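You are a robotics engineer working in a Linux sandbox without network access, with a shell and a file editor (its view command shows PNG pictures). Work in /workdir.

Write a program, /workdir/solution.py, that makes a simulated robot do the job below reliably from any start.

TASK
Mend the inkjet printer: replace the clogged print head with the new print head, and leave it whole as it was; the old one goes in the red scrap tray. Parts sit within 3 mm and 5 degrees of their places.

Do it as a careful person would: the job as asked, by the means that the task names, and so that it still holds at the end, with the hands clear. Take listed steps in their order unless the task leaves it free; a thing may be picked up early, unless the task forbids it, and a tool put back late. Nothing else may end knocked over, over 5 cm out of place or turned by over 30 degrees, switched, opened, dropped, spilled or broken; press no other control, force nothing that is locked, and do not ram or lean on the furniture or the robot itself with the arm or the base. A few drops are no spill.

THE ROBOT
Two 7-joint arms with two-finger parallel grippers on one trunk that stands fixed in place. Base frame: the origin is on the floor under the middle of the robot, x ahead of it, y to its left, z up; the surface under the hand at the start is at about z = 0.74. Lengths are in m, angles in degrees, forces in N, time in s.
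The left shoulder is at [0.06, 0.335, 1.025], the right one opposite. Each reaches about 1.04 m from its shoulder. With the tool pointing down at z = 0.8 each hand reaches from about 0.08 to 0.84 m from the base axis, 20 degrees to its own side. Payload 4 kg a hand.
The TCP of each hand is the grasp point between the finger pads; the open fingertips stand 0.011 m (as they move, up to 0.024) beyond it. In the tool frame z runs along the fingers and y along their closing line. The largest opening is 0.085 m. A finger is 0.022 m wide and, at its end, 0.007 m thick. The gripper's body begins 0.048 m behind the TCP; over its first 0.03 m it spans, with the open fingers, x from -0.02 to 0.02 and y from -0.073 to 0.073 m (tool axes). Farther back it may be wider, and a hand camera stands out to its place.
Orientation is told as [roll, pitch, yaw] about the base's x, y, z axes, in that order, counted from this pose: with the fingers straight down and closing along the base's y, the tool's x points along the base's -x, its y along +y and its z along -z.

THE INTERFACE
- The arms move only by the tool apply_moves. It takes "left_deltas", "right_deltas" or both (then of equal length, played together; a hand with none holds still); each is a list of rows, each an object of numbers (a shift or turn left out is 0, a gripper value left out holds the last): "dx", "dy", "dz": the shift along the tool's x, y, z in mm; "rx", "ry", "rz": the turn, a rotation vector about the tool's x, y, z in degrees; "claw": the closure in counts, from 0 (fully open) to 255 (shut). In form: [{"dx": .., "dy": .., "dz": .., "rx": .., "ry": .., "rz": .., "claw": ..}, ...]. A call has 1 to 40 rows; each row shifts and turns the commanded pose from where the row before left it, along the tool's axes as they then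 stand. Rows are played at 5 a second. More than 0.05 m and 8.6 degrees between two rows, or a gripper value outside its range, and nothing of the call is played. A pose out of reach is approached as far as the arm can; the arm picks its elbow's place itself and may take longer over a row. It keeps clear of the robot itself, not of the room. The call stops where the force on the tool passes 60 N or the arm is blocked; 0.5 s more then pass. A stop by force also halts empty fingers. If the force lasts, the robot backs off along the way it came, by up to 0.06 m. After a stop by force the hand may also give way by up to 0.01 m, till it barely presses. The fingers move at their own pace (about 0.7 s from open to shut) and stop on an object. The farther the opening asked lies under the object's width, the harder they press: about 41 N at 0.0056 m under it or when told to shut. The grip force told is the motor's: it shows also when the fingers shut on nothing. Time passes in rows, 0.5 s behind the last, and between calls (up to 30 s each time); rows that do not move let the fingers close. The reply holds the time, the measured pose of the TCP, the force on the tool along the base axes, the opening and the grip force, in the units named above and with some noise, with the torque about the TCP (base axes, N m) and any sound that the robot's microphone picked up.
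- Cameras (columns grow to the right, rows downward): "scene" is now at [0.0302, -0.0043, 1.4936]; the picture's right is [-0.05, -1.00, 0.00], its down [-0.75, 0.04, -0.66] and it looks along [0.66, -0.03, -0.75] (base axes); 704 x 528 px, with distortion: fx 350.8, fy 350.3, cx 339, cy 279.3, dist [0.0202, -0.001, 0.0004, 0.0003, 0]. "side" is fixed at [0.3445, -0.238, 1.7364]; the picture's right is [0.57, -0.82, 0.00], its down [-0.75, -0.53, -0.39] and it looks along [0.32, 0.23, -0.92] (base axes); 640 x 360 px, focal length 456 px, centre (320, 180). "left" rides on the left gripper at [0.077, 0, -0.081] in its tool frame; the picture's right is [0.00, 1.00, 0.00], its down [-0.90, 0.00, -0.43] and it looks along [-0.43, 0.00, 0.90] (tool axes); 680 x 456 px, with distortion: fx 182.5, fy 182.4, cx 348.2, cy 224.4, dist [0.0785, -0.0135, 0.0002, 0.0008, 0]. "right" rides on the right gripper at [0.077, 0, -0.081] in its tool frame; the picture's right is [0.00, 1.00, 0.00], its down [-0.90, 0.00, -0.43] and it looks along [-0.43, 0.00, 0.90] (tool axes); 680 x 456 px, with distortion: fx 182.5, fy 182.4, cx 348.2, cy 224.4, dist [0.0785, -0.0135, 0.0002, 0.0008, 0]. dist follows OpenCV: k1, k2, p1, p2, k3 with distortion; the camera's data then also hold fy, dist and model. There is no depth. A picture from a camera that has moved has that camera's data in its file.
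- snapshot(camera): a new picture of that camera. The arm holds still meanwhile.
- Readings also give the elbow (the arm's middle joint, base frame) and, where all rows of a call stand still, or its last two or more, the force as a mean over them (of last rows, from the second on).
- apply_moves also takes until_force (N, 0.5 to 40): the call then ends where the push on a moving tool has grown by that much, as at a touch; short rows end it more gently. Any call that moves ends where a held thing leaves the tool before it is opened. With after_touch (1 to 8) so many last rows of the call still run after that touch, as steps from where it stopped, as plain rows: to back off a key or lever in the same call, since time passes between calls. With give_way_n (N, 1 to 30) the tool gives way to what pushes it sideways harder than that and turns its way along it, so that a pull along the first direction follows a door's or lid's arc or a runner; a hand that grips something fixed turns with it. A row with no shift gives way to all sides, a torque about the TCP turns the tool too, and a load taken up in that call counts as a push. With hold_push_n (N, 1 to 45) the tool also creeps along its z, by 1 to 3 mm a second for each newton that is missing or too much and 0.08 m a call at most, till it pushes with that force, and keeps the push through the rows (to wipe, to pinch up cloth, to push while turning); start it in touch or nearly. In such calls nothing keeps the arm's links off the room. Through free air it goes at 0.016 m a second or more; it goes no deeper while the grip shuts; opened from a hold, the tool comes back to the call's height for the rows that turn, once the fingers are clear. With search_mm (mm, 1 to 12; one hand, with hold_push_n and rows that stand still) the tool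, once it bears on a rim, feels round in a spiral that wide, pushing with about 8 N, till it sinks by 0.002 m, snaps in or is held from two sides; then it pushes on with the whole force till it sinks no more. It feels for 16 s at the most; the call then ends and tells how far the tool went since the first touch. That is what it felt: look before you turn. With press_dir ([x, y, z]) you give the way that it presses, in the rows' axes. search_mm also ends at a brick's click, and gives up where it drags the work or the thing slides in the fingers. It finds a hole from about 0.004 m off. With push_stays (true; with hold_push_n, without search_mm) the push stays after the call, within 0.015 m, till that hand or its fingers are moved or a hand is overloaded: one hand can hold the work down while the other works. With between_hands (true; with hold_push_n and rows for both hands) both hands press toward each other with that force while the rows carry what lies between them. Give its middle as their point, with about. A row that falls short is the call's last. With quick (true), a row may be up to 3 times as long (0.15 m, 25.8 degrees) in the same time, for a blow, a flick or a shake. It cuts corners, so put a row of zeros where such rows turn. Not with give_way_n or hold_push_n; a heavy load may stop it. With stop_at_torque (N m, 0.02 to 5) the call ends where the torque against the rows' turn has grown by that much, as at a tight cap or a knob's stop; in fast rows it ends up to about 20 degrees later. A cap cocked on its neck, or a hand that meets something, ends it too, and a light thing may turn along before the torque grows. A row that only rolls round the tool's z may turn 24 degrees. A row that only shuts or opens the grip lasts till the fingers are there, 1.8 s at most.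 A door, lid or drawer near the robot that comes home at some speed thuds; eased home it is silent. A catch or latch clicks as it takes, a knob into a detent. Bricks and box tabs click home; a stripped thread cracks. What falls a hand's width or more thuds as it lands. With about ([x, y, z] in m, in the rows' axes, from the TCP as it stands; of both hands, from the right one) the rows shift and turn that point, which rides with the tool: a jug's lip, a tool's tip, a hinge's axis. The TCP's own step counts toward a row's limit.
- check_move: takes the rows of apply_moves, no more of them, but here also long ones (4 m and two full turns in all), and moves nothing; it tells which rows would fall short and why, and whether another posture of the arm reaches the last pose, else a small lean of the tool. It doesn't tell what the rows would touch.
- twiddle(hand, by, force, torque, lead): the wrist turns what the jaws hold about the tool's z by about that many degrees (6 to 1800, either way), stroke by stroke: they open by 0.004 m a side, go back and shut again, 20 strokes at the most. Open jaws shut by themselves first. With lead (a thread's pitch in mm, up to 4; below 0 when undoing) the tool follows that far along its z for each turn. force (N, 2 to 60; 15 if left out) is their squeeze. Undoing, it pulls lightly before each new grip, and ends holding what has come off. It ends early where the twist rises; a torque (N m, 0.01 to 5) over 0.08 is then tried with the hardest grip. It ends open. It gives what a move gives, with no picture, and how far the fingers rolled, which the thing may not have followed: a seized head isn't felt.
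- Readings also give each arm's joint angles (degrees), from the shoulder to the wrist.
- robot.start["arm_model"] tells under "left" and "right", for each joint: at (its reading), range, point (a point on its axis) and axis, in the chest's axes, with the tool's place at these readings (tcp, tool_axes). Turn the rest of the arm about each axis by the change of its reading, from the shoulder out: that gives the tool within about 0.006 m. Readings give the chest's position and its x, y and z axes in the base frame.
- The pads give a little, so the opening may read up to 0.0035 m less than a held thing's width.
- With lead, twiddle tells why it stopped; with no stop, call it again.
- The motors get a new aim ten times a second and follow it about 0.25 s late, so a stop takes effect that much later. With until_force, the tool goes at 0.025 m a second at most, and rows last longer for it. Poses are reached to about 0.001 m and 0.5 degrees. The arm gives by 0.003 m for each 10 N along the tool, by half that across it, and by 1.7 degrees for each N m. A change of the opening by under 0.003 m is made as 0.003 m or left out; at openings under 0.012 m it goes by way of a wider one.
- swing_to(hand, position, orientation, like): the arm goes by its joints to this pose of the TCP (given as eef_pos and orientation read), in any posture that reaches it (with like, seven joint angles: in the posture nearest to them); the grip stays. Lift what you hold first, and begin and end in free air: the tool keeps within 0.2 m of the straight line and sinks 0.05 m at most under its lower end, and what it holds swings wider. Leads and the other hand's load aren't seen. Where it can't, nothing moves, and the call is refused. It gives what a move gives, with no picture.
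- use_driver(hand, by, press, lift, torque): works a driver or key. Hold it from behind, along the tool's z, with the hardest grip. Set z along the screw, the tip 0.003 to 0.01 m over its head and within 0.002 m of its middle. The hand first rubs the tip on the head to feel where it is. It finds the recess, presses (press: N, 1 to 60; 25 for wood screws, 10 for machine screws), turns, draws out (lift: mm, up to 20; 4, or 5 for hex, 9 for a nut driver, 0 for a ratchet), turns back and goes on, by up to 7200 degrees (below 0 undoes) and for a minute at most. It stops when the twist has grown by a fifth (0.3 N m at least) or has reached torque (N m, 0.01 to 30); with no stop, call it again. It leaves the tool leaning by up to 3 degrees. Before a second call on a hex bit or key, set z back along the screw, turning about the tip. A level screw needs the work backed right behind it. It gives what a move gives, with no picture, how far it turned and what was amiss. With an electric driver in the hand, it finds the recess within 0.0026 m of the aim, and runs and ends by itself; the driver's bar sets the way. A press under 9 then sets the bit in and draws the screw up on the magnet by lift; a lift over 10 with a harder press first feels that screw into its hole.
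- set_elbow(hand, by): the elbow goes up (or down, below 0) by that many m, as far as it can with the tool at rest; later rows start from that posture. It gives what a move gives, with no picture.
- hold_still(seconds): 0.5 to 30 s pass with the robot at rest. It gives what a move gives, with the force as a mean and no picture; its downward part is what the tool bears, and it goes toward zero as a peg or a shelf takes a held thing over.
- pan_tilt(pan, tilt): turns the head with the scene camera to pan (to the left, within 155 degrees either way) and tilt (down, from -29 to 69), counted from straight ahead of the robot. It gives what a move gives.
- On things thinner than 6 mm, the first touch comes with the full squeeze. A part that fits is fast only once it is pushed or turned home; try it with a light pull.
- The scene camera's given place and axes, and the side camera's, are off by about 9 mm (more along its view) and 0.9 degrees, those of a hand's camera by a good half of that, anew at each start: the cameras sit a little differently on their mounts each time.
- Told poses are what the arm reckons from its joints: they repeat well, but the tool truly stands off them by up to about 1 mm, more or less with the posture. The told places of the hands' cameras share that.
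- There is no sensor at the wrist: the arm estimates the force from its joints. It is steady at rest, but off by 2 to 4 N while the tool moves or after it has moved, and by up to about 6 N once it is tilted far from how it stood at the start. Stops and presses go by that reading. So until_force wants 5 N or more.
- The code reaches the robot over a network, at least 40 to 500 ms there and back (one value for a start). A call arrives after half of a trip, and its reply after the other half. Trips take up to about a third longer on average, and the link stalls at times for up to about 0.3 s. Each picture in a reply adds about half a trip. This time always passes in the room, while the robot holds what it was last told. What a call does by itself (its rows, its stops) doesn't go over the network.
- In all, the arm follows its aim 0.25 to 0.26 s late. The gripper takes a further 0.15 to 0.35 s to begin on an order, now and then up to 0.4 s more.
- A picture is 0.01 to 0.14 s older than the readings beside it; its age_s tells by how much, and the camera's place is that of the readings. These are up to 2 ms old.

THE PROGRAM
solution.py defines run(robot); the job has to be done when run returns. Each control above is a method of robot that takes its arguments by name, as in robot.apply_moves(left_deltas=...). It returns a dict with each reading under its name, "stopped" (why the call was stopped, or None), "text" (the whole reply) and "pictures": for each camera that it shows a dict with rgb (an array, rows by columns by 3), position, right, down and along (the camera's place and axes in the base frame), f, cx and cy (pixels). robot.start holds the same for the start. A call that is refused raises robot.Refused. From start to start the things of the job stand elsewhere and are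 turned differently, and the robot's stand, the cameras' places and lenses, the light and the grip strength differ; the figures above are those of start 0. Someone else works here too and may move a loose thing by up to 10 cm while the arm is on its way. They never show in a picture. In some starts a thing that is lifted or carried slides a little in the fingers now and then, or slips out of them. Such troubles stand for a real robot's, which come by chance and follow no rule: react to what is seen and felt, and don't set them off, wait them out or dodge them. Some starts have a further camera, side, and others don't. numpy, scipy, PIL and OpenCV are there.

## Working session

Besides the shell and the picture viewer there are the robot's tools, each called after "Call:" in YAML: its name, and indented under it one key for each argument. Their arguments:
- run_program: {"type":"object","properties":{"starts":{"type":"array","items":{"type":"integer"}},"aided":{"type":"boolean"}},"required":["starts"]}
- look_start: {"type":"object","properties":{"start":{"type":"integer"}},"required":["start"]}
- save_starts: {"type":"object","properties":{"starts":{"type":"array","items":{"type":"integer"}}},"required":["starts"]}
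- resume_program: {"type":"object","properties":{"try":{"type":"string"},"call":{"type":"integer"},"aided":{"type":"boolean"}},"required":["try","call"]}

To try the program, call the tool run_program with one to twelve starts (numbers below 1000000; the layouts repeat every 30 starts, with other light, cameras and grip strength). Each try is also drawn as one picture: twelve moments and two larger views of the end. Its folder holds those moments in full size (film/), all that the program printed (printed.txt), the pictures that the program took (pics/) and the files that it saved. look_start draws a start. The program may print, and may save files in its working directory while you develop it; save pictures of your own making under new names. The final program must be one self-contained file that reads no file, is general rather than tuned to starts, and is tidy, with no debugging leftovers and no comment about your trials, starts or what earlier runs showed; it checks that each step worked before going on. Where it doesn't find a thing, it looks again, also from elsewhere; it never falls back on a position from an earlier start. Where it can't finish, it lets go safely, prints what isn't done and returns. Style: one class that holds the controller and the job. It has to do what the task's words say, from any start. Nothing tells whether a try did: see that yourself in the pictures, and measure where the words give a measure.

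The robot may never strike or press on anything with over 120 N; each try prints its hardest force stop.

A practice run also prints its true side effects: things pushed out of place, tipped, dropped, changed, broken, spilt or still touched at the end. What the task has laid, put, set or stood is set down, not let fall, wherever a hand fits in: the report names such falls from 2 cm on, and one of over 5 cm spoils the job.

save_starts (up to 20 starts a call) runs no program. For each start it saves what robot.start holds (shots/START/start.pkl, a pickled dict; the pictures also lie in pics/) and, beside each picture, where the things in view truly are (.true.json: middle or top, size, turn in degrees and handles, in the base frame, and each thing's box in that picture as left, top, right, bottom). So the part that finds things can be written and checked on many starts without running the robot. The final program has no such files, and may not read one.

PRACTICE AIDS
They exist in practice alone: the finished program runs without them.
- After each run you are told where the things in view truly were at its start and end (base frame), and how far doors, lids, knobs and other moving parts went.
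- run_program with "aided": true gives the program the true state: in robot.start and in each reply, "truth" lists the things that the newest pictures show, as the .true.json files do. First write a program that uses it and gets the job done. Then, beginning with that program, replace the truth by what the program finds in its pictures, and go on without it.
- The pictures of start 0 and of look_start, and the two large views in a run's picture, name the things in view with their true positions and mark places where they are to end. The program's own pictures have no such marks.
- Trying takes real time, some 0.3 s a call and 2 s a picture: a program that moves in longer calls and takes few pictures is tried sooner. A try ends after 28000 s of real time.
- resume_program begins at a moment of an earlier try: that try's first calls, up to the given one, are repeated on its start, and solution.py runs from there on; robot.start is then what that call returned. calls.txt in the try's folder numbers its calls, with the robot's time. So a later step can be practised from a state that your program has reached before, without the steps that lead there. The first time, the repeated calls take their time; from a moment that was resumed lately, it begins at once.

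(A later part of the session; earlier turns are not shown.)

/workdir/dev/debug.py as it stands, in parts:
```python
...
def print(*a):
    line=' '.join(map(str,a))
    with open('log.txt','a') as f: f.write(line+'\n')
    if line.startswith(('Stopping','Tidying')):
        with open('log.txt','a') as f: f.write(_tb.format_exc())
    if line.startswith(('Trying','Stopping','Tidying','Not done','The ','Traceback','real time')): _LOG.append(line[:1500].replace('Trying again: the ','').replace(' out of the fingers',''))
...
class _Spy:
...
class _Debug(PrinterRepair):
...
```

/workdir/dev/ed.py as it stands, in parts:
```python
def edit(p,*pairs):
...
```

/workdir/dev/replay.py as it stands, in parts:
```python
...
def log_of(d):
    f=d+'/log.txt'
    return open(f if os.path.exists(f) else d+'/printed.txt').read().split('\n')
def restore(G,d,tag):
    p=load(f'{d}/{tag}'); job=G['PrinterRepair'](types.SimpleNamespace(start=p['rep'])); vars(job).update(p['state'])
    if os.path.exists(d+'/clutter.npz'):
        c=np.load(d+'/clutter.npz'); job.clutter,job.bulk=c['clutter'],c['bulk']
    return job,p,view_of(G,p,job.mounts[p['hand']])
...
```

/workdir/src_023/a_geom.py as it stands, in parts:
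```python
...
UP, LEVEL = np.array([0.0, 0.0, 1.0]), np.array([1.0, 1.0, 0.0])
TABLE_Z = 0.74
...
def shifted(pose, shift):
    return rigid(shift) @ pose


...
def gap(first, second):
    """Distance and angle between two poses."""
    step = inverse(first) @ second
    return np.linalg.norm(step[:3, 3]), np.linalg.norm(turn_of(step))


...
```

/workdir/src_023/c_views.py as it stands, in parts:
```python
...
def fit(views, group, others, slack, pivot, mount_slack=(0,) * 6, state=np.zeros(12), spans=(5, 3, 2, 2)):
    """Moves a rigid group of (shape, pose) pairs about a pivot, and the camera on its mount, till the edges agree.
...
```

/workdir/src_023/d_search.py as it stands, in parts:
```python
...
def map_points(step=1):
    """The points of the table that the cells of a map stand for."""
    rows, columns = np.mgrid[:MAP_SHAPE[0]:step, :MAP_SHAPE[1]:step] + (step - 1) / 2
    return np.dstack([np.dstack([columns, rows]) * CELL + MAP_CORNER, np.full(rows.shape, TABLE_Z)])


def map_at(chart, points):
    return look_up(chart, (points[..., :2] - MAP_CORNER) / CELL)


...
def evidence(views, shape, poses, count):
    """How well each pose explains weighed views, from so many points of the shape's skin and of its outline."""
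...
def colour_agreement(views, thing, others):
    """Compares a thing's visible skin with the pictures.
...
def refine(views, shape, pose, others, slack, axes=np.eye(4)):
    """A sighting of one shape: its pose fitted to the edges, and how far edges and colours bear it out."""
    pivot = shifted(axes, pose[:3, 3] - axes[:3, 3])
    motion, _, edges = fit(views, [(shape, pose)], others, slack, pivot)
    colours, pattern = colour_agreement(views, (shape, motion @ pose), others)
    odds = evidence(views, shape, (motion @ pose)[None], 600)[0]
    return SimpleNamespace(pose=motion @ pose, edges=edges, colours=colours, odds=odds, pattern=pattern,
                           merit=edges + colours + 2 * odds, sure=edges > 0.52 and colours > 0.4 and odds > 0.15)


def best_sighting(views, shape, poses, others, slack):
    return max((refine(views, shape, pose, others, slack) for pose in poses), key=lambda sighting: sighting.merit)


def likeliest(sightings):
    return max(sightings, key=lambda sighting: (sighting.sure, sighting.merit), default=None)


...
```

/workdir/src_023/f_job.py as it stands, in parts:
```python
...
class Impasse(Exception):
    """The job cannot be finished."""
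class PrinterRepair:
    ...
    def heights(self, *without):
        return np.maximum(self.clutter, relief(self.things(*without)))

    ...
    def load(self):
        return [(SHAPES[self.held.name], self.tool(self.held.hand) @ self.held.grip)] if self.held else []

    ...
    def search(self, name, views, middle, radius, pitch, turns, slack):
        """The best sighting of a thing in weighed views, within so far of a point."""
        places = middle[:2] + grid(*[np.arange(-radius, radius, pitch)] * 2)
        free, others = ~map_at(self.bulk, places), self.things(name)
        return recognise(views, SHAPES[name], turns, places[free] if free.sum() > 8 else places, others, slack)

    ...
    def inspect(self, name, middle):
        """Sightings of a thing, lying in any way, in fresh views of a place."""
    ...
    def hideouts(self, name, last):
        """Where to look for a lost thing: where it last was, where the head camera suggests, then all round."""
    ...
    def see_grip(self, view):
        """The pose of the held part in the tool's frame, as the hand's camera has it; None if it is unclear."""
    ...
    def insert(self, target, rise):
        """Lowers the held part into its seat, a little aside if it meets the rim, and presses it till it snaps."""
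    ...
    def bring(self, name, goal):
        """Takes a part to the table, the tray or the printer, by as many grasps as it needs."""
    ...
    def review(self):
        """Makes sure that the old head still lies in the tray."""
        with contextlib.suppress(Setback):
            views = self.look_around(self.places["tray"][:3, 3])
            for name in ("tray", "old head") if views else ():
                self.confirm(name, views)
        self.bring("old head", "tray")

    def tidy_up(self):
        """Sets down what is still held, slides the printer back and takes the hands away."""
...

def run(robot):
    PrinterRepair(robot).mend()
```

View /workdir/runs/024_start14/film.png

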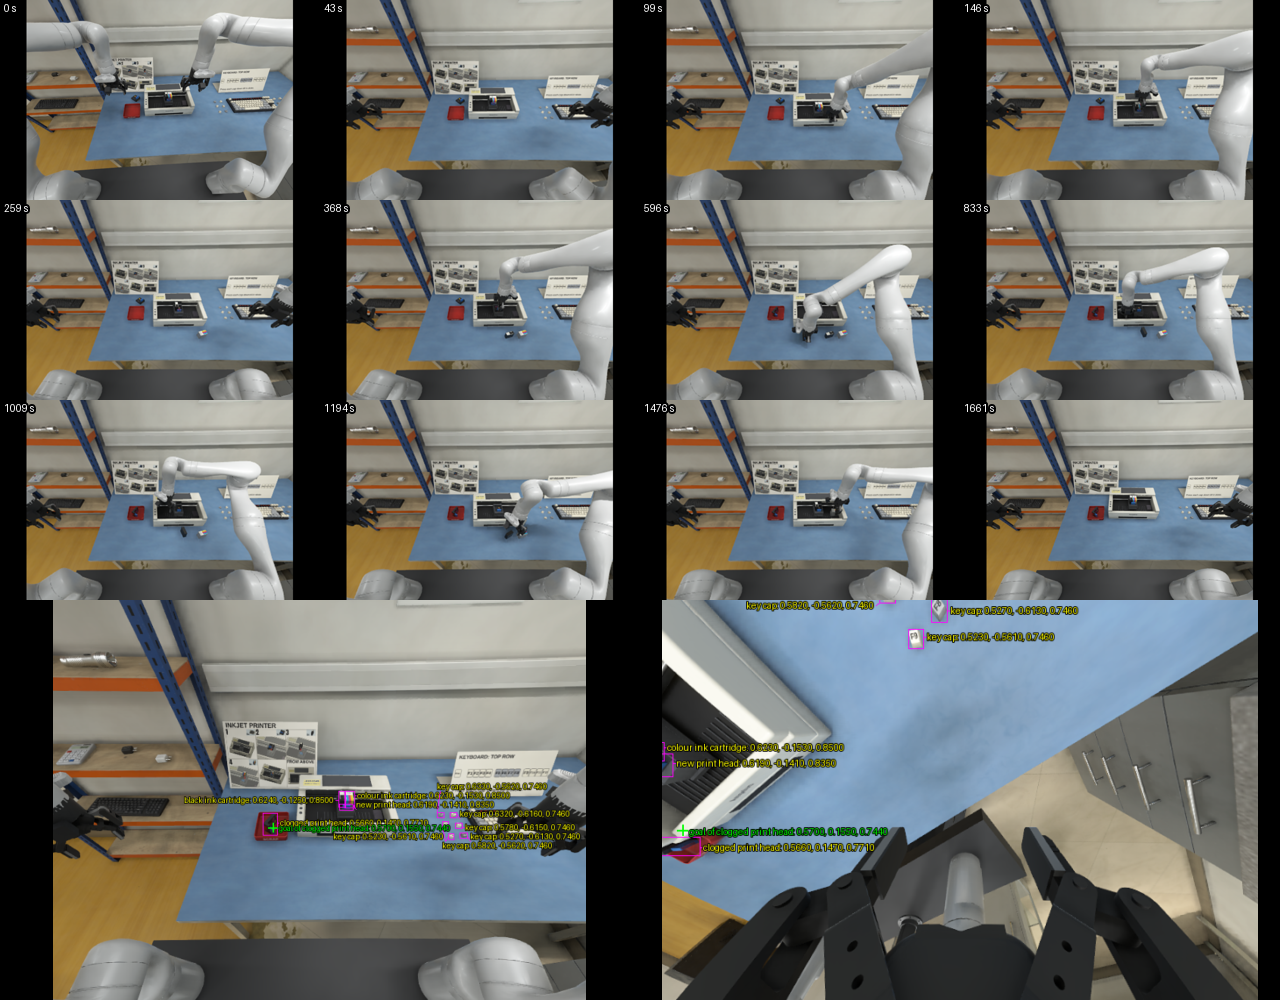

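```bash
cd /workdir; for r in 024_start6 024_start14 024_start3 024_start9 024_start23 024_start28 024_start29; do echo == $r; awk '/^HUNT .*black/{on=1} /^PICK|^RAKE/{if(on)print; on=0} on' runs/$r/log.txt | grep -v "^ *#\|look [0-9]*_[lr]" | sed -E 's/^ +//; s/sighting //; s/array//' | cut -c1-125; done
```

```text
== 024_start6
HUNT ('black cartridge', ([ 0.50152981, -0.25011358,  0.9076052 ]))
e 0.70 c 0.93 o 0.13 m 1.90 unsure p[510.1, -257.1, 807.1] yaw 118.5 tilt 166.1
twin merit 1.90 pattern 0.00 vs 1.90 0.00 unsure p[510.0, -257.6, 807.0] yaw -62.0 tilt 166.5
e 0.68 c 0.92 o 0.14 m 1.89 unsure p[528.5, -317.8, 798.3] yaw -1.1 tilt 89.9
e 0.60 c 0.91 o 0.13 m 1.78 unsure p[513.5, -312.7, 812.2] yaw -80.2 tilt 106.7
e 0.68 c 0.92 o 0.17 m 1.94 SURE p[530.9, -307.2, 814.5] yaw -179.6 tilt 89.6
found black cartridge: p[530.9, -307.2, 814.5] yaw -179.6 tilt 89.6 89 s
PICK black cartridge printer left seating False w 20 gape 0.02 p[505.1, -307.5, 840.4] yaw 0.5 tilt 44.6 2.3 s
HUNT ('black cartridge', ([ 0.53086602, -0.30724915,  0.814518  ]))
e 0.62 c 0.92 o 0.18 m 1.91 SURE p[514.4, -274.4, 811.9] yaw -86.1 tilt 96.5
e 0.71 c 0.90 o 0.16 m 1.94 SURE p[525.1, -196.4, 799.0] yaw 90.2 tilt 89.8
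twin merit 1.90 pattern 0.69 vs 1.94 0.00 SURE p[525.4, -194.8, 798.4] yaw -0.4 tilt 89.8
e 0.69 c 0.90 o 0.14 m 1.88 unsure p[516.9, -271.4, 819.1] yaw -95.7 tilt 81.7
twin merit 1.89 pattern 0.00 vs 1.88 0.00 unsure p[516.9, -271.2, 819.0] yaw 84.2 tilt 82.2
e 0.69 c 0.92 o 0.14 m 1.89 unsure p[515.5, -258.7, 814.9] yaw -89.1 tilt 89.8
found black cartridge: p[525.4, -194.8, 798.4] yaw -0.4 tilt 89.8 91 s
RAKE black cartridge
HUNT ('black cartridge', ([ 0.52535156, -0.19483167,  0.79839486]))
e 0.62 c 0.91 o 0.13 m 1.78 unsure p[512.7, -283.4, 818.2] yaw -96.6 tilt 76.3
e 0.56 c 0.94 o 0.14 m 1.79 unsure p[526.5, -151.8, 801.0] yaw -86.4 tilt 89.6
twin merit 1.57 pattern 0.45 vs 1.79 0.00 unsure p[525.9, -152.5, 800.6] yaw -177.0 tilt 89.9
e 0.66 c 0.91 o 0.15 m 1.88 SURE p[512.8, -254.0, 811.5] yaw 85.4 tilt 161.9
e 0.75 c 0.91 o 0.16 m 1.97 SURE p[512.7, -244.4, 811.6] yaw -89.7 tilt 89.9
twin merit 1.99 pattern 0.00 vs 1.97 0.00 SURE p[512.5, -244.9, 811.8] yaw -65.1 tilt 179.8
found black cartridge: p[512.5, -244.9, 811.8] yaw -65.1 tilt 179.8 75 s
PICK black cartridge printer right seating False w 53 gape 0.02 p[512.4, -244.9, 844.8] yaw -179.7 tilt 0.2 0.8 s
HUNT ('black cartridge', ([ 0.51338661, -0.23490219,  0.8119078 ]))
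e 0.66 c 0.93 o 0.13 m 1.86 unsure p[514.3, -243.9, 815.8] yaw 66.3 tilt 174.3
e 0.69 c 0.93 o 0.16 m 1.94 SURE p[514.8, -290.2, 814.3] yaw 91.5 tilt 89.9
found black cartridge: p[514.8, -290.2, 814.3] yaw 91.5 tilt 89.9 30 s
PICK black cartridge printer right seating False w 52 gape 0.02 p[506.3, -290.6, 846.1] yaw -178.5 tilt 15.0 2.1 s
HUNT ('black cartridge', ([ 0.51479131, -0.29022325,  0.8143244 ]))
e 0.67 c 0.90 o 0.15 m 1.88 SURE p[509.3, -258.9, 808.3] yaw -80.3 tilt 98.3
twin merit 1.90 pattern 0.00 vs 1.88 0.00 SURE p[509.8, -259.0, 808.3] yaw 99.4 tilt 98.5
e 0.71 c 0.91 o 0.18 m 1.98 SURE p[514.5, -245.6, 813.7] yaw 89.4 tilt 89.5
twin merit 2.02 pattern 0.00 vs 1.98 0.00 SURE p[514.1, -245.4, 813.0] yaw -90.3 tilt 89.5
found black cartridge: p[514.1, -245.4, 813.0] yaw -90.3 tilt 89.5 39 s
PICK black cartridge printer right seating False w 52 gape 0.02 p[505.6, -245.4, 844.7] yaw 179.7 tilt 15.1 2.5 s
HUNT ('black cartridge', ([ 0.51413676, -0.24537521,  0.81295919]))
e 0.68 c 0.93 o 0.14 m 1.87 unsure p[512.6, -230.5, 810.5] yaw 99.0 tilt 104.3
twin merit 1.90 pattern 0.00 vs 1.87 0.00 unsure p[512.4, -230.5, 810.6] yaw -79.7 tilt 104.4
e 0.69 c 0.92 o 0.15 m 1.90 unsure p[516.1, -203.8, 816.8] yaw -89.8 tilt 89.9
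e 0.69 c 0.93 o 0.13 m 1.88 unsure p[512.6, -256.2, 811.3] yaw -78.5 tilt 167.3
e 0.65 c 0.93 o 0.14 m 1.87 unsure p[514.0, -261.7, 814.2] yaw 91.3 tilt 89.9
look 074_scene
e 0.87 c 0.52 o 0.35 m 2.08 SURE p[371.5, -301.6, 766.7] yaw -137.4 tilt 89.7
e 0.92 c 0.60 o 0.25 m 2.02 SURE p[374.7, -302.0, 763.9] yaw 18.5 tilt 179.3
twin merit 2.03 pattern 0.00 vs 2.02 0.00 SURE p[374.7, -302.0, 763.9] yaw -163.8 tilt 179.4
e 0.92 c 0.60 o 0.25 m 2.02 SURE p[374.8, -302.1, 764.1] yaw -139.0 tilt 179.8
found black cartridge: p[374.8, -302.1, 764.1] yaw -139.0 tilt 179.8 135 s
PICK black cartridge printer right seating False w 20 gape 0.02 p[374.9, -302.2, 799.9] yaw -137.9 tilt 0.2 1.5 s
HUNT ('black cartridge', ([ 0.39468361, -0.31785887,  0.76565475]))
e 0.76 c 0.51 o 0.23 m 1.73 SURE p[393.4, -317.2, 764.0] yaw -153.3 tilt 89.3
twin merit 1.83 pattern 0.00 vs 1.73 0.00 SURE p[393.9, -318.2, 764.1] yaw 161.5 tilt 179.7
e 0.89 c 0.43 o 0.23 m 1.79 SURE p[393.9, -318.3, 764.3] yaw -38.1 tilt 179.9
twin merit 1.82 pattern 0.00 vs 1.79 0.00 SURE p[393.9, -318.2, 764.1] yaw 157.8 tilt 179.9
found black cartridge: p[393.9, -318.2, 764.1] yaw 157.8 tilt 179.9 32 s
PICK black cartridge printer right seating False w 53 gape 0.02 p[384.9, -302.7, 781.9] yaw 120.0 tilt 44.9 1.5 s
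HUNT ('black cartridge', ([ 0.36429523, -0.2879609 ,  0.75010003]))
e 0.90 c 0.75 o 0.93 m 3.51 SURE p[364.2, -290.6, 749.2] yaw 165.5 tilt 89.9
e 0.90 c 0.77 o 0.94 m 3.55 SURE p[364.2, -290.6, 749.3] yaw 165.5 tilt 90.1
found black cartridge: p[364.2, -290.6, 749.3] yaw 165.5 tilt 90.1 27 s
PICK black cartridge printer left seating False w 53 gape 0.02 p[368.8, -272.9, 767.3] yaw -104.5 tilt 45.1 0.9 s
== 024_start14
HUNT ('black cartridge', ([ 0.52754783, -0.16163055,  0.90626983]))
e 0.64 c 0.86 o 0.15 m 1.80 unsure p[490.1, -157.2, 834.0] yaw -54.7 tilt 98.8
e 0.80 c 0.88 o 0.14 m 1.95 unsure p[507.2, -110.0, 798.8] yaw 0.5 tilt 89.9
e 0.72 c 0.92 o 0.11 m 1.85 unsure p[485.3, -164.1, 819.2] yaw -111.8 tilt 88.4
twin merit 1.86 pattern 0.00 vs 1.85 0.00 unsure p[485.5, -164.0, 819.0] yaw 68.5 tilt 88.8
e 0.72 c 0.93 o 0.19 m 2.04 SURE p[506.6, -92.7, 796.3] yaw 0.1 tilt 90.4
twin merit 2.08 pattern 0.00 vs 2.04 0.00 SURE p[506.5, -92.8, 795.5] yaw -179.9 tilt 90.4
found black cartridge: p[506.5, -92.8, 795.5] yaw -179.9 tilt 90.4 81 s
PICK black cartridge printer left seating False w 52 gape 0.014 p[493.3, -92.6, 817.7] yaw -179.1 tilt 30.7 1.0 s
HUNT ('black cartridge', ([ 0.50648761, -0.0927794 ,  0.79553295]))
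e 0.63 c 0.91 o 0.13 m 1.81 unsure p[485.6, -139.2, 826.2] yaw -117.4 tilt 91.6
twin merit 1.42 pattern 0.79 vs 1.81 0.00 unsure p[482.5, -138.5, 825.7] yaw 120.3 tilt 86.2
e 0.73 c 0.93 o 0.17 m 2.00 SURE p[507.0, -91.2, 797.3] yaw 0.4 tilt 90.4
found black cartridge: p[507.0, -91.2, 797.3] yaw 0.4 tilt 90.4 43 s
PICK black cartridge printer right seating False w 52 gape 0.02 p[507.0, -90.8, 819.1] yaw -179.6 tilt 0.4 2.5 s
HUNT ('black cartridge', ([ 0.50064039, -0.08253124,  0.79727235]))
e 0.70 c 0.91 o 0.09 m 1.79 unsure p[481.2, -137.4, 824.1] yaw 61.5 tilt 88.3
e 0.64 c 0.92 o 0.11 m 1.78 unsure p[507.1, -90.4, 798.8] yaw -179.6 tilt 90.5
e 0.70 c 0.90 o 0.12 m 1.83 unsure p[490.1, -137.6, 835.8] yaw 56.6 tilt 90.7
twin merit 1.49 pattern 0.84 vs 1.83 0.00 unsure p[490.2, -137.7, 836.0] yaw 124.0 tilt 89.0
e 0.65 c 0.93 o 0.15 m 1.88 unsure p[505.0, -91.7, 795.2] yaw 1.4 tilt 89.9
twin merit 1.93 pattern 0.00 vs 1.88 0.00 unsure p[504.8, -91.4, 795.4] yaw -178.7 tilt 89.9
look 074_scene
e 0.65 c 0.89 o 0.25 m 2.04 SURE p[493.7, -89.6, 814.5] yaw 88.9 tilt 89.9
e 0.61 c 0.93 o 0.12 m 1.77 unsure p[493.4, -124.5, 825.4] yaw 104.1 tilt 110.7
twin merit 1.41 pattern 0.39 vs 1.77 0.00 unsure p[491.9, -125.5, 811.3] yaw -7.6 tilt 63.9
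e 0.68 c 0.93 o 0.15 m 1.90 unsure p[506.5, -91.5, 799.2] yaw -179.0 tilt 90.8
e 0.69 c 0.93 o 0.09 m 1.80 unsure p[487.6, -138.8, 822.8] yaw 69.6 tilt 88.3
e 0.64 c 0.93 o 0.15 m 1.86 unsure p[507.3, -91.3, 798.3] yaw -179.7 tilt 90.2
twin merit 1.89 pattern 0.00 vs 1.86 0.00 unsure p[507.4, -91.2, 798.1] yaw 0.0 tilt 90.2
e 0.87 c 0.58 o 0.18 m 1.82 SURE p[390.0, -201.8, 765.3] yaw 91.0 tilt 179.6
twin merit 1.85 pattern 0.00 vs 1.82 0.00 SURE p[390.4, -201.6, 764.9] yaw -165.8 tilt 90.4
e 0.63 c 0.94 o 0.14 m 1.85 unsure p[568.6, -111.9, 798.4] yaw -90.0 tilt 90.5
e 0.82 c 0.65 o 0.47 m 2.42 SURE p[388.5, -202.5, 763.1] yaw 14.7 tilt 89.9
twin merit 2.45 pattern 0.00 vs 2.42 0.00 SURE p[388.5, -202.5, 763.1] yaw -165.3 tilt 90.0
e 0.82 c 0.66 o 0.49 m 2.46 SURE p[388.5, -202.5, 763.6] yaw -165.1 tilt 89.9
found black cartridge: p[388.5, -202.5, 763.6] yaw -165.1 tilt 89.9 259 s
PICK black cartridge printer left seating False w 20 gape 0.02 p[388.3, -202.6, 800.2] yaw -165.0 tilt 0.1 0.9 s
HUNT ('black cartridge', ([ 0.30885654, -0.23873468,  0.76592537]))
e 0.94 c 0.71 o 0.33 m 2.32 SURE p[309.5, -236.9, 763.5] yaw 67.1 tilt 179.9
twin merit 2.34 pattern 0.00 vs 2.32 0.00 SURE p[308.9, -236.6, 763.6] yaw 62.1 tilt 88.6
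e 0.78 c 0.72 o 0.42 m 2.34 SURE p[309.7, -237.0, 764.0] yaw 60.7 tilt 89.7
found black cartridge: p[309.7, -237.0, 764.0] yaw 60.7 tilt 89.7 35 s
PICK black cartridge printer left seating False w 20 gape 0.02 p[322.5, -214.7, 789.8] yaw -119.5 tilt 44.7 0.9 s
HUNT ('black cartridge', ([ 0.36954548, -0.23707792,  0.7655    ]))
e 0.87 c 0.69 o 0.51 m 2.57 SURE p[368.6, -235.1, 765.6] yaw 120.4 tilt 89.7
e 0.86 c 0.71 o 0.51 m 2.59 SURE p[368.7, -235.0, 765.8] yaw 120.5 tilt 90.1
found black cartridge: p[368.7, -235.0, 765.8] yaw 120.5 tilt 90.1 34 s
PICK black cartridge printer right seating False w 20 gape 0.02 p[368.8, -235.3, 802.5] yaw 120.4 tilt 0.1 1.1 s
HUNT ('black cartridge', ([ 0.38616563, -0.19539196,  0.84868004]))
e 0.63 c 0.84 o 0.17 m 1.81 SURE p[506.2, -261.6, 793.6] yaw -1.0 tilt 82.0
twin merit 1.79 pattern 0.00 vs 1.81 -0.40 unsure p[506.1, -261.6, 793.9] yaw -173.1 tilt 98.1
e 0.88 c 0.61 o 0.40 m 2.28 SURE p[380.2, -204.0, 765.5] yaw 71.4 tilt 0.2
found black cartridge: p[380.2, -204.0, 765.5] yaw 71.4 tilt 0.2 23 s
PICK black cartridge printer right seating True w 53 gape 0.02 p[380.1, -204.1, 799.0] yaw 161.4 tilt 0.2 0.9 s
== 024_start3
HUNT ('black cartridge', ([ 0.48705534, -0.20857462,  0.9069599 ]))
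e 0.67 c 0.95 o 0.12 m 1.86 unsure p[499.6, -203.6, 816.1] yaw 150.6 tilt 177.8
twin merit 1.88 pattern 0.00 vs 1.86 0.00 unsure p[499.6, -204.0, 816.0] yaw 66.4 tilt 179.0
e 0.70 c 0.94 o 0.14 m 1.93 unsure p[501.0, -260.8, 814.6] yaw 91.2 tilt 89.6
e 0.68 c 0.93 o 0.16 m 1.93 SURE p[500.3, -232.5, 810.0] yaw 90.8 tilt 96.4
twin merit 1.98 pattern 0.00 vs 1.93 0.00 SURE p[500.3, -231.8, 811.0] yaw -3.7 tilt 173.1
e 0.69 c 0.93 o 0.13 m 1.88 unsure p[499.7, -219.2, 813.3] yaw 38.0 tilt 179.4
found black cartridge: p[500.3, -231.8, 811.0] yaw -3.7 tilt 173.1 65 s
PICK black cartridge table right seating False w 53 gape 0.02 p[497.4, -229.0, 843.8] yaw -175.4 tilt 6.9 0.8 s
HUNT ('black cartridge', ([ 0.5002514 , -0.23180409,  0.81100444]))
e 0.72 c 0.94 o 0.13 m 1.91 unsure p[502.5, -200.3, 819.3] yaw -47.8 tilt 175.0
twin merit 1.95 pattern 0.00 vs 1.91 0.00 SURE p[502.5, -200.0, 818.5] yaw 96.3 tilt 92.3
e 0.69 c 0.93 o 0.16 m 1.94 SURE p[501.2, -188.8, 814.6] yaw -89.1 tilt 89.9
twin merit 1.95 pattern 0.00 vs 1.94 0.00 SURE p[501.1, -188.9, 814.3] yaw 91.2 tilt 90.0
found black cartridge: p[501.1, -188.9, 814.3] yaw 91.2 tilt 90.0 31 s
PICK black cartridge table right seating False w 52 gape 0.02 p[501.3, -188.7, 848.2] yaw -179.1 tilt 0.3 1.2 s
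HUNT ('black cartridge', ([ 0.50113444, -0.17589307,  0.81428412]))
e 0.71 c 0.95 o 0.11 m 1.88 unsure p[501.3, -203.8, 821.0] yaw -113.6 tilt 170.3
e 0.68 c 0.94 o 0.15 m 1.92 SURE p[516.9, -134.1, 799.2] yaw 1.4 tilt 90.0
twin merit 1.61 pattern 0.46 vs 1.92 0.00 unsure p[517.0, -133.8, 797.8] yaw -179.2 tilt 90.0
e 0.68 c 0.94 o 0.12 m 1.88 unsure p[498.8, -191.7, 816.1] yaw 5.1 tilt 172.1
twin merit 1.89 pattern 0.00 vs 1.88 0.00 unsure p[498.7, -191.8, 816.1] yaw -171.4 tilt 172.1
e 0.64 c 0.93 o 0.14 m 1.84 unsure p[513.1, -149.0, 797.7] yaw -87.6 tilt 90.0
look 041_scene
e 0.81 c 0.60 o 0.69 m 2.80 SURE p[313.4, -171.5, 750.8] yaw 121.5 tilt 90.0
e 0.88 c 0.80 o 1.07 m 3.82 SURE p[317.7, -170.2, 749.3] yaw 120.9 tilt 90.8
twin merit 3.56 pattern 0.44 vs 3.82 0.00 SURE p[317.2, -170.5, 749.3] yaw -59.1 tilt 89.8
e 0.88 c 0.79 o 1.07 m 3.80 SURE p[317.6, -170.3, 749.2] yaw 120.9 tilt 89.8
twin merit 3.56 pattern 0.43 vs 3.80 0.00 SURE p[317.1, -170.5, 749.3] yaw -59.2 tilt 90.2
found black cartridge: p[317.1, -170.5, 749.3] yaw -59.2 tilt 90.2 141 s
PICK black cartridge table left seating False w 52 gape 0.02 p[317.4, -170.3, 767.1] yaw 120.9 tilt 0.2 2.4 s
HUNT ('black cartridge', ([ 0.32364423, -0.27825953,  0.74965287]))
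e 0.82 c 0.93 o 0.94 m 3.62 SURE p[324.1, -279.4, 749.6] yaw -30.6 tilt 89.5
e 0.81 c 0.92 o 0.94 m 3.61 SURE p[324.1, -279.4, 749.4] yaw -30.6 tilt 89.7
found black cartridge: p[324.1, -279.4, 749.4] yaw -30.6 tilt 89.7 53 s
PICK black cartridge table left seating False w 53 gape 0.02 p[333.2, -263.7, 767.5] yaw 59.5 tilt 44.7 1.9 s
== 024_start9
HUNT ('black cartridge', ([ 0.47004825, -0.21683554,  0.8977355 ]))
e 0.76 c 0.91 o 0.12 m 1.91 unsure p[499.8, -211.2, 810.9] yaw 3.8 tilt 163.4
twin merit 1.92 pattern 0.00 vs 1.91 0.00 unsure p[499.9, -212.3, 809.7] yaw -96.6 tilt 102.4
e 0.71 c 0.86 o 0.11 m 1.79 unsure p[518.6, -133.2, 798.6] yaw 0.5 tilt 90.3
twin merit 1.87 pattern 0.00 vs 1.79 -0.79 unsure p[518.8, -133.5, 797.7] yaw 0.6 tilt 89.7
e 0.68 c 0.92 o 0.10 m 1.81 unsure p[508.6, -176.8, 827.1] yaw 73.8 tilt 93.1
e 0.70 c 0.94 o 0.16 m 1.96 SURE p[519.5, -127.2, 796.5] yaw -179.4 tilt 90.2
twin merit 2.01 pattern 0.00 vs 1.96 0.00 SURE p[519.3, -127.2, 795.4] yaw 0.6 tilt 90.2
found black cartridge: p[519.3, -127.2, 795.4] yaw 0.6 tilt 90.2 83 s
PICK black cartridge printer left seating False w 52 gape 0.02 p[513.3, -127.0, 817.5] yaw -179.1 tilt 15.2 0.9 s
HUNT ('black cartridge', ([ 0.51928541, -0.12724104,  0.79540758]))
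e 0.66 c 0.90 o 0.09 m 1.74 unsure p[503.2, -175.2, 835.9] yaw 56.3 tilt 93.0
twin merit 1.76 pattern 0.00 vs 1.74 0.00 unsure p[503.4, -175.4, 836.4] yaw 83.1 tilt 146.9
e 0.92 c 0.56 o 0.20 m 1.87 SURE p[421.6, -237.5, 766.0] yaw 6.1 tilt 90.1
e 0.86 c 0.58 o 0.39 m 2.22 SURE p[420.3, -237.6, 765.9] yaw 6.1 tilt 89.9
twin merit 2.26 pattern 0.00 vs 2.22 0.00 SURE p[420.4, -237.7, 765.9] yaw -174.0 tilt 89.9
e 0.86 c 0.58 o 0.41 m 2.25 SURE p[420.4, -237.6, 766.0] yaw -174.1 tilt 90.1
found black cartridge: p[420.4, -237.6, 766.0] yaw -174.1 tilt 90.1 88 s
PICK black cartridge printer left seating False w 20 gape 0.02 p[401.9, -239.7, 797.5] yaw 6.0 tilt 30.1 1.1 s
== 024_start23
HUNT ('black cartridge', ([ 0.56342558, -0.17452971,  0.90615262]))
e 0.45 c 0.84 o 0.28 m 1.85 unsure p[549.2, -69.3, 808.9] yaw 32.0 tilt 111.9
twin merit 1.89 pattern 0.00 vs 1.85 0.00 unsure p[549.6, -68.9, 809.3] yaw -88.7 tilt 96.0
e 0.73 c 0.82 o 0.35 m 2.24 SURE p[551.5, -69.9, 798.1] yaw 118.4 tilt 89.7
twin merit 1.65 pattern 2.63 vs 2.24 0.00 unsure p[551.4, -69.6, 798.4] yaw -152.4 tilt 90.0
e 0.64 c 0.89 o 0.12 m 1.78 unsure p[501.9, -153.5, 833.1] yaw -97.1 tilt 139.2
twin merit 1.43 pattern 1.76 vs 1.78 0.00 unsure p[501.4, -154.5, 833.1] yaw -89.6 tilt 39.7
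e 0.83 c 0.91 o 0.34 m 2.41 SURE p[552.0, -68.6, 797.9] yaw -61.7 tilt 90.5
twin merit 1.90 pattern 0.54 vs 2.41 0.00 SURE p[551.8, -69.5, 797.9] yaw 27.0 tilt 90.3
found black cartridge: p[551.8, -69.5, 797.9] yaw 27.0 tilt 90.3 94 s
RAKE black cartridge
HUNT ('black cartridge', ([ 0.55180541, -0.06945538,  0.7978513 ]))
e 0.54 c 0.91 o 0.18 m 1.81 SURE p[577.2, -63.6, 804.8] yaw 118.7 tilt 83.9
e 0.86 c 0.87 o 0.29 m 2.32 SURE p[548.7, -82.6, 798.2] yaw 119.0 tilt 90.0
twin merit 1.89 pattern 0.61 vs 2.32 0.00 SURE p[548.2, -82.9, 798.2] yaw 118.8 tilt 90.0
found black cartridge: p[548.2, -82.9, 798.2] yaw 118.8 tilt 90.0 32 s
PICK black cartridge printer right seating False w 53 gape 0.009 p[539.0, -87.9, 816.9] yaw -151.1 tilt 30.0 2.4 s
== 024_start28
HUNT ('black cartridge', ([ 0.5352868 , -0.18055535,  0.90767865]))
e 0.81 c 0.96 o 0.44 m 2.65 SURE p[559.4, -176.3, 859.1] yaw 5.1 tilt 12.0
e 0.55 c 0.94 o 0.35 m 2.20 SURE p[554.8, -173.7, 858.8] yaw 6.5 tilt 0.3
found black cartridge: p[559.4, -176.3, 859.1] yaw 5.1 tilt 12.0 27 s
PICK black cartridge table right seating True w 53 gape 0.02 p[553.3, -173.0, 891.9] yaw -84.9 tilt 12.0 0.9 s
HUNT ('black cartridge', ([ 0.49577152, -0.1835593 ,  0.90567907]))
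e 0.82 c 0.95 o 0.51 m 2.80 SURE p[486.0, -191.7, 846.9] yaw -6.4 tilt 25.4
e 0.73 c 0.91 o 0.15 m 1.93 unsure p[516.5, -252.4, 799.6] yaw 0.3 tilt 89.9
found black cartridge: p[486.0, -191.7, 846.9] yaw -6.4 tilt 25.4 41 s
PICK black cartridge printer left seating False w 20 gape 0.02 p[483.4, -189.5, 883.1] yaw 174.3 tilt 5.6 2.0 s
== 024_start29
HUNT ('black cartridge', ([ 0.4641652 , -0.18728425,  0.88829694]))
e 0.90 c 0.91 o 0.66 m 3.11 SURE p[461.0, -155.7, 833.8] yaw -71.7 tilt 89.0
twin merit 2.66 pattern 0.94 vs 3.11 0.00 SURE p[461.5, -155.5, 834.8] yaw -161.4 tilt 90.4
e 0.89 c 0.91 o 0.67 m 3.15 SURE p[461.1, -155.6, 833.8] yaw 107.9 tilt 89.7
twin merit 2.62 pattern 0.93 vs 3.15 0.00 SURE p[461.5, -155.5, 834.6] yaw -162.4 tilt 90.1
found black cartridge: p[461.5, -155.5, 834.6] yaw -162.4 tilt 90.1 26 s
PICK black cartridge table right seating False w 53 gape 0.02 p[464.9, -166.0, 853.2] yaw 107.8 tilt 30.1 0.9 s
```

```bash
cd /workdir/dev; cat > t37.py <<'EOF'
"""odds of the accepted sighting of each hunt that ended inside the printer"""
from replay import *
for d in sorted(glob.glob('/workdir/runs/01[3-9]_*')+glob.glob('/workdir/runs/02[14]_*')):
    try: L=log_of(d)
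    except Exception: continue
    S=[]
    for i,l in enumerate(L):
        if l.startswith('HUNT'): S=[]
        m=re.match(r' +sighting e (\S+) c (\S+) o (\S+).*? p(\[.*?\])',l)
        if m: S.append((float(m[1]),float(m[2]),float(m[3]),np.array(eval(m[4]))))
        m=re.match(r'  found (.*?): p(\[.*?\])(.*)',l)
        if m and S:
            p=np.array(eval(m[2])); s=min(S[::-1],key=lambda s:np.linalg.norm(s[3]-p).round(0))
            e=re.search(r'ERR (\[.*?\])',m[3]); nxt=next((x for x in L[i+1:] if x.startswith(('Trying','PUT'))),'')
            if p[2]>785: print(d[-11:],m[1][:6],'z %.0f'%p[2],'e %.2f o %.2f'%(s[0],s[2]),'err %.0f'%np.linalg.norm(eval(e[1])) if e else '', 'picked' if nxt.startswith('PUT') else nxt[14:70])
EOF
python3 t37.py | sort -k2,2 -k8,8n; sed -n '/def hunt/,/def see_grip/p' ../src/f_job.py
```

```text
/024_start3 black  z 811 e 0.68 o 0.16  the black cartridge is not where it was.
/024_start3 black  z 814 e 0.69 o 0.16  the fingers missed the black cartridge.
/024_start6 black  z 798 e 0.71 o 0.16  the black cartridge lay too tight for the fingers.
/024_start6 black  z 812 e 0.75 o 0.16  the fingers missed the black cartridge.
/024_start6 black  z 814 e 0.69 o 0.16  the black cartridge is not where it was.
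/024_start9 black  z 795 e 0.70 o 0.16  the black cartridge is not where it was.
/024_start6 black  z 814 e 0.68 o 0.17  the black cartridge is not where it was.
024_start14 black  z 797 e 0.73 o 0.17  the fingers missed the black cartridge.
/024_start6 black  z 813 e 0.71 o 0.18  the black cartridge is not where it was.
024_start14 black  z 796 e 0.72 o 0.19  the black cartridge is not where it was.
/018_start3 black  z 838 e 0.67 o 0.20 err 2 picked
018_start23 black  z 850 e 0.73 o 0.22 err 3 picked
015_start17 black  z 803 e 0.67 o 0.23 err 1 
015_start13 black  z 820 e 0.63 o 0.24 err 1 picked
018_start13 black  z 851 e 0.75 o 0.24 err 2 picked
018_start13 black  z 798 e 0.73 o 0.26 err 1 picked
024_start23 black  z 798 e 0.86 o 0.29  picked
/018_start2 black  z 843 e 0.81 o 0.32 err 0 picked
015_start21 black  z 847 e 0.78 o 0.32 err 1 picked
024_start23 black  z 798 e 0.83 o 0.34  the black cartridge lay too tight for the fingers.
015_start13 black  z 825 e 0.77 o 0.40 err 3 picked
/018_start3 black  z 814 e 0.75 o 0.44 err 3 picked
015_start16 black  z 859 e 0.84 o 0.44 err 1 picked
018_start26 black  z 824 e 0.82 o 0.44 err 2 picked
019_start31 black  z 851 e 0.85 o 0.44  picked
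024_start28 black  z 859 e 0.81 o 0.44  picked
/018_start2 black  z 850 e 0.84 o 0.45 err 1 picked
/018_start3 black  z 826 e 0.79 o 0.49 err 1 picked
018_start20 black  z 847 e 0.85 o 0.51 err 2 picked
024_start28 black  z 847 e 0.82 o 0.51  picked
018_start26 black  z 849 e 0.86 o 0.52 err 2 the black cartridge lies another way round.
024_start29 black  z 835 e 0.89 o 0.67  the black cartridge lies another way round.
018_start17 black  z 849 e 0.87 o 0.71 err 1 picked
018_start24 black  z 849 e 0.90 o 0.73 err 1 picked
018_start11 black  z 849 e 0.80 o 0.74 err 2 picked
018_start20 colour z 838 e 0.67 o 0.17 err 2 picked
018_start11 colour z 838 e 0.52 o 0.43 err 2 picked
/024_start3 colour z 815 e 0.70 o 0.47  picked
/015_start3 colour z 814 e 0.68 o 0.48 err 1 picked
024_start29 colour z 839 e 0.80 o 0.49  picked
/024_start3 colour z 858 e 0.78 o 0.50  picked
015_start20 colour z 851 e 0.78 o 0.50 err 2 picked
024_start23 colour z 851 e 0.78 o 0.50  picked
/024_start6 colour z 803 e 0.89 o 0.54  picked
018_start24 colour z 849 e 0.71 o 0.56 err 1 picked
024_start14 colour z 814 e 0.80 o 0.60  picked
/015_start2 colour z 805 e 0.66 o 0.62 err 2 
015_start11 colour z 847 e 0.74 o 0.65 err 1 picked
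018_start24 colour z 804 e 0.77 o 0.66 err 1 the colour cartridge is not where it was.
024_start14 colour z 813 e 0.83 o 0.66  picked
/024_start9 colour z 847 e 0.84 o 0.67  picked
015_start16 colour z 803 e 0.79 o 0.67 err 0 picked
024_start14 colour z 850 e 0.86 o 0.67  picked
024_start22 colour z 804 e 0.75 o 0.74  picked
018_start24 colour z 803 e 0.64 o 0.75 err 1 the colour cartridge lay too tight for the fingers.
/024_start9 colour z 803 e 0.76 o 0.77  picked
018_start24 colour z 803 e 0.65 o 0.81 err 1 the colour cartridge lies another way round.
/024_start9 new he z 852 e 0.82 o 0.38  picked
015_start16 new he z 857 e 0.77 o 0.53 err 2 picked
018_start11 new he z 854 e 0.60 o 0.34 err 2 picked
018_start17 new he z 848 e 0.76 o 0.31 err 1 picked
018_start20 new he z 847 e 0.77 o 0.26 err 1 picked
/015_start3 old he z 845 e 0.58 o 0.36 err 2 picked
/018_start3 old he z 845 e 0.74 o 0.28 err 1 picked
/024_start3 old he z 812 e 0.73 o 0.55  picked
015_start16 old he z 845 e 0.64 o 0.28 err 2 picked
015_start17 old he z 813 e 0.73 o 0.52 err 2 picked
018_start17 old he z 846 e 0.72 o 0.41 err 2 picked
018_start24 old he z 797 e 0.66 o 0.18 err 1 picked
024_start14 old he z 834 e 0.80 o 0.38  picked
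024_start22 old he z 852 e 0.75 o 0.49  picked
    def hunt(self):
        """Looks for the lost thing; what might be it is looked at again from nearer by."""
        name, last = self.lost
        before = self.places.get(name)
        for middle in self.hideouts(name, np.append(last[:2], map_at(self.heights(name), last) + 0.02)):
            self.places.pop(name, None)
            best = likeliest(self.inspect(name, middle))
            if best and best.merit > 1.6 and (not best.sure or np.linalg.norm(best.pose[:2, 3] - middle[:2]) > 0.06):
                best = likeliest([again for again in self.inspect(name, best.pose[:3, 3]) if again.sure] or [best])
            if best and best.sure:
                self.places[name], self.lost = best.pose, None
                self.vouched = name if before is not None and gap(before, best.pose)[0] < 0.008 else None
                near = np.linalg.norm((map_points() - best.pose[:3, 3]) * LEVEL, axis=-1) < 0.1
                self.clutter[near & ~self.bulk] = TABLE_Z  # it may have been charted as clutter
                return
        raise Impasse(f"the {name} is not to be found")

    def see_grip(self, view):
```

```bash
cd /workdir; cat > /tmp/e2.py <<'EOF'
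import sys; sys.path.insert(0,'/workdir/dev')
from ed import edit
edit('src/d_search.py',
('''    """A sighting of one shape: its pose fitted to the edges, and how far edges and colours bear it out."""
    pivot = shifted(axes, pose[:3, 3] - axes[:3, 3])
    motion, _, edges = fit(views, [(shape, pose)], others, slack, pivot)
    colours, pattern = colour_agreement(views, (shape, motion @ pose), others)
    odds = evidence(views, shape, (motion @ pose)[None], 600)[0]
    return SimpleNamespace(pose=motion @ pose, edges=edges, colours=colours, odds=odds, pattern=pattern,
                           merit=edges + colours + 2 * odds, sure=edges > 0.52 and colours > 0.4 and odds > 0.15)
''','''    """A sighting of one shape: its pose fitted to the edges, and how far edges and colours bear it out.

    A sure sighting is plain unless it is so faint that the printer's dark insides might account for it."""
    pivot = shifted(axes, pose[:3, 3] - axes[:3, 3])
    motion, _, edges = fit(views, [(shape, pose)], others, slack, pivot)
    pose = motion @ pose
    colours, pattern = colour_agreement(views, (shape, pose), others)
    odds = evidence(views, shape, pose[None], 600)[0]
    sure = edges > 0.52 and colours > 0.4 and odds > 0.15
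    return SimpleNamespace(pose=pose, edges=edges, colours=colours, pattern=pattern, merit=edges + colours + 2 * odds,
                           odds=odds, sure=sure, plain=sure and (odds > 0.2 or pose[2, 3] < TABLE_Z + 0.045))
'''),
('''key=lambda sighting: (sighting.sure, sighting.merit), default=None)''','''key=lambda sighting: (sighting.plain, sighting.sure, sighting.merit), default=None)'''))
edit('src/f_job.py',
(('''    def hunt(self):''','''    def see_grip('''),
'''    def seek(self, name, middle):
        """The sure sightings of a thing near a place; what might be it is looked at again from nearer by."""
        sightings, closer = self.inspect(name, middle), []
        best = likeliest(sightings)
        if best and best.merit > 1.6 and (not best.sure or np.linalg.norm(best.pose[:2, 3] - middle[:2]) > 0.06):
            closer = self.inspect(name, best.pose[:3, 3])
        return [found for found in closer if found.sure] or [found for found in sightings if found.sure]

    def hunt(self):
        """Looks for the lost thing; a faint sighting counts only when there is no plain one round about."""
        name, last = self.lost
        before, sightings = self.places.get(name), []
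        middle = np.append(last[:2], map_at(self.heights(name), last) + 0.02)
        for count, middle in enumerate(self.hideouts(name, middle)):
            self.places.pop(name, None)
            sightings += self.seek(name, middle)
            if sightings and (likeliest(sightings).plain or count > 5):
                break
        if not sightings:
            raise Impasse(f"the {name} is not to be found")
        pose = likeliest(sightings).pose
        self.places[name], self.lost = pose, None
        self.vouched = name if before is not None and gap(before, pose)[0] < 0.008 else None
        near = np.linalg.norm((map_points() - pose[:3, 3]) * LEVEL, axis=-1) < 0.1
        self.clutter[near & ~self.bulk] = TABLE_Z  # it may have been charted as clutter

'''))
EOF
python3 /tmp/e2.py; sed -n 370,380p runs/024_start14/log.txt | cut -c1-150
cd dev; cat > mkresume.py <<'EOF'
"""mkresume.py run tag 'steps' -> dev/cont.py: goes on with the job from the state saved with a picture"""
from replay import *
d='/workdir/runs/'+sys.argv[1]; s=load(f'{d}/{sys.argv[2]}.pkl')['state']
def R(x):
    if isinstance(x,np.ndarray): return 'np.array(%r)'%x.tolist()
    if isinstance(x,dict): return '{'+','.join('%r:%s'%(k,R(v)) for k,v in x.items())+'}'
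    if isinstance(x,tuple): return '('+''.join(R(v)+',' for v in x)+')'
    if isinstance(x,types.SimpleNamespace): return 'SimpleNamespace(**%s)'%R(vars(x))
    return repr(float(x)) if isinstance(x,np.floating) else repr(x)
import zlib,base64
c=np.load(d+'/clutter.npz'); z=base64.b64encode(zlib.compress(np.uint8(np.round((c['clutter'][::2,::2]-0.74)/0.002)+0).tobytes()+np.uint8(c['bulk'][::2,::2]).tobytes(),9)).decode()
open('cont.py','w').write('''

def run(robot):
    import zlib,base64
    job=_Debug(_Spy(robot))
    for k,v in %s.items(): setattr(job,k,v)
    a=np.frombuffer(zlib.decompress(base64.b64decode(%r)),np.uint8).reshape(2,450,300).repeat(2,1).repeat(2,2)
    job.clutter,job.bulk=np.float32(0.74+0.002*a[0]),a[1]>0
    try:
        for step in %s: job.bring(*step)
        job.review(); print("The job is done")
    except Exception as e: print("Stopping:",e)
    job.tidy_up(); _bi.print(' | '.join(_LOG)[-1400:])
'''%(R({k:s[k] for k in('mounts','places','held','home','lost','latched')}),z,sys.argv[3]))
EOF
tag=$(sed -n 375,385p ../runs/024_start14/log.txt | grep -m1 -o "look .*" | cut -d' ' -f2); echo $tag; python3 mkresume.py 024_start14 $tag '[("black cartridge","printer"),("colour cartridge","printer")]'; cd ..; dev/build.sh debug cont; awk 'length>120{print FILENAME":"FNR": "length}' src/*.py
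```

```text
  grip known black cartridge: p[368.1, -237.2, 766.0] yaw 105.1 tilt 0.1
  grip seen  black cartridge: p[367.3, -236.8, 765.0] yaw 105.1 tilt 0.2 | vs ref 1.3 mm 0.2 deg
PUT black cartridge printer
      #298 apply r 23 t 701.1 [0.5276, -0.1616, 0.9404] [-0.3, 0.3, 98.3] F [-0.7, -1.4, 1.0] w 0.0728 j [0, 34, -33, 85, 20, 66, -118]   thud
Trying again: the black cartridge TESTDROP.
HUNT ('black cartridge', array([ 0.52754783, -0.16163055,  0.90626983]))
      #299 apply r 1 t 702.6 [0.5275, -0.1617, 0.9405] [-0.3, 0.3, 98.3] F [-0.8, -1.5, 1.0] w 0.0848 j [0, 34, -33, 85, 20, 66, -118]   
      #301 apply r 5 t 704.6 [0.5273, -0.162, 0.9445] [0.2, 0.2, 95.5] F [-0.7, -1.0, 1.3] w 0.0848 j [1, 34, -32, 84, 19, 67, -120]   
    look 057_right
      #304 apply r 18 t 709.2 [0.528, -0.1613, 0.9445] [-0.1, 0.1, -159.9] F [-1.1, -0.4, -0.1] w 0.0848 j [-12, 43, -58, 84, 37, 74, -30]   
    look 058_right
057_right
1639 solution.py
```

Call:
resume_program:
  try: "024_start14"
  call: 299

```text
start 14: the program ran to its end; ended at 1362 s after 258 calls; force stops 0; side effects: none; picture: runs/025_start14/film.png
truly, at the start (base frame, m): new print head middle [0.714, 0.136, 0.765], turned -43.0 degrees; black ink cartridge middle [0.621, -0.124, 0.85], turned -90.0 degrees; colour ink cartridge middle [0.621, -0.151, 0.85], turned -90.0 degrees; clogged print head middle [0.616, -0.14, 0.835], turned -90.0 degrees; scrap tray top [0.57, 0.155, 0.744], turned -90.0 degrees; red scrap tray middle [0.57, 0.155, 0.755], turned -90.0 degrees; inkjet printer middle [0.64, -0.14, 0.802], turned -90.0 degrees; key cap middle [0.523, -0.561, 0.746], turned -116.0 degrees; leaflet middle [0.9, 0.175, 0.873], turned -91.0 degrees; key cap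 middle [0.582, -0.562, 0.746], turned -125.0 degrees
truly, at the end (base frame, m): new print head middle [0.613, -0.144, 0.835], turned -91.0 degrees; black ink cartridge middle [0.619, -0.128, 0.85], turned -91.0 degrees; colour ink cartridge middle [0.618, -0.156, 0.85], turned -91.0 degrees; clogged print head middle [0.566, 0.147, 0.771], turned -138.0 degrees; scrap tray top [0.57, 0.155, 0.744], turned -90.0 degrees; key cap middle [0.523, -0.561, 0.746], turned -116.0 degrees; key cap middle [0.527, -0.613, 0.746], turned -79.0 degrees; key cap middle [0.582, -0.562, 0.746], turned -125.0 degrees; key cap middle [0.578, -0.615, 0.746], turned -107.0 degrees; key cap middle [0.633, -0.562, 0.746], turned -59.0 degrees; key cap middle [0.632, -0.616, 0.746], turned -59.0 degrees
black cartridge is not where it was. | black cartridge is not where it was. | black cartridge slipped. | The job is done
```

```bash
cd /workdir; grep -n "Trying\|^PICK\|^RAKE\|HUNT\|found\|look .*scene" runs/025_start14/log.txt | cut -c1-150; diff -rq src src_023
```

```text
1:HUNT ('black cartridge', array([ 0.52754783, -0.16163055,  0.90626983]))
14:    look 004_scene
47:  found black cartridge: p[388.6, -202.3, 763.7] yaw -165.3 tilt 90.0 172 s
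48:PICK black cartridge printer left seating False w 20 gape 0.02 p[388.4, -202.5, 800.3] yaw -165.1 tilt 0.2 1.2 s
80:PICK black cartridge printer left seating False w 20 gape 0.02 p[321.6, -215.8, 791.5] yaw -119.7 tilt 44.9 1.1 s
87:Trying again: the black cartridge is not where it was.
88:HUNT ('black cartridge', array([ 0.30870987, -0.23826868,  0.7657921 ]))
99:  found black cartridge: p[309.6, -236.3, 763.4] yaw 60.1 tilt 89.9 37 s
100:PICK black cartridge printer left seating False w 20 gape 0.02 p[322.7, -214.0, 789.1] yaw -120.0 tilt 44.9 1.2 s
127:Trying again: the black cartridge is not where it was.
128:HUNT ('black cartridge', array([ 0.36954548, -0.23707792,  0.7655    ]))
139:  found black cartridge: p[367.9, -234.2, 765.8] yaw 120.2 tilt 89.9 41 s
140:PICK black cartridge printer right seating False w 20 gape 0.02 p[368.0, -234.4, 802.5] yaw 120.3 tilt 0.1 1.4 s
167:PICK black cartridge printer left seating False w 20 gape 0.02 p[345.1, -210.9, 792.0] yaw -104.4 tilt 45.1 1.3 s
196:PICK black cartridge printer right seating True w 53 gape 0.02 p[369.5, -237.6, 799.4] yaw -149.6 tilt 0.1 1.4 s
214:Trying again: the black cartridge slipped out of the fingers.
215:HUNT ('black cartridge', array([ 0.38706135, -0.17626049,  0.84516216]))
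226:  found black cartridge: p[380.1, -190.2, 765.2] yaw 73.5 tilt 0.1 34 s
227:PICK black cartridge printer right seating True w 53 gape 0.02 p[380.1, -190.2, 798.7] yaw 163.5 tilt 0.1 1.3 s
263:PICK colour cartridge printer right seating True w 53 gape 0.02 p[371.8, -328.0, 799.5] yaw -164.5 tilt 0.0 1.3 s
Files src/d_search.py and src_023/d_search.py differ
Files src/f_job.py and src_023/f_job.py differ
```

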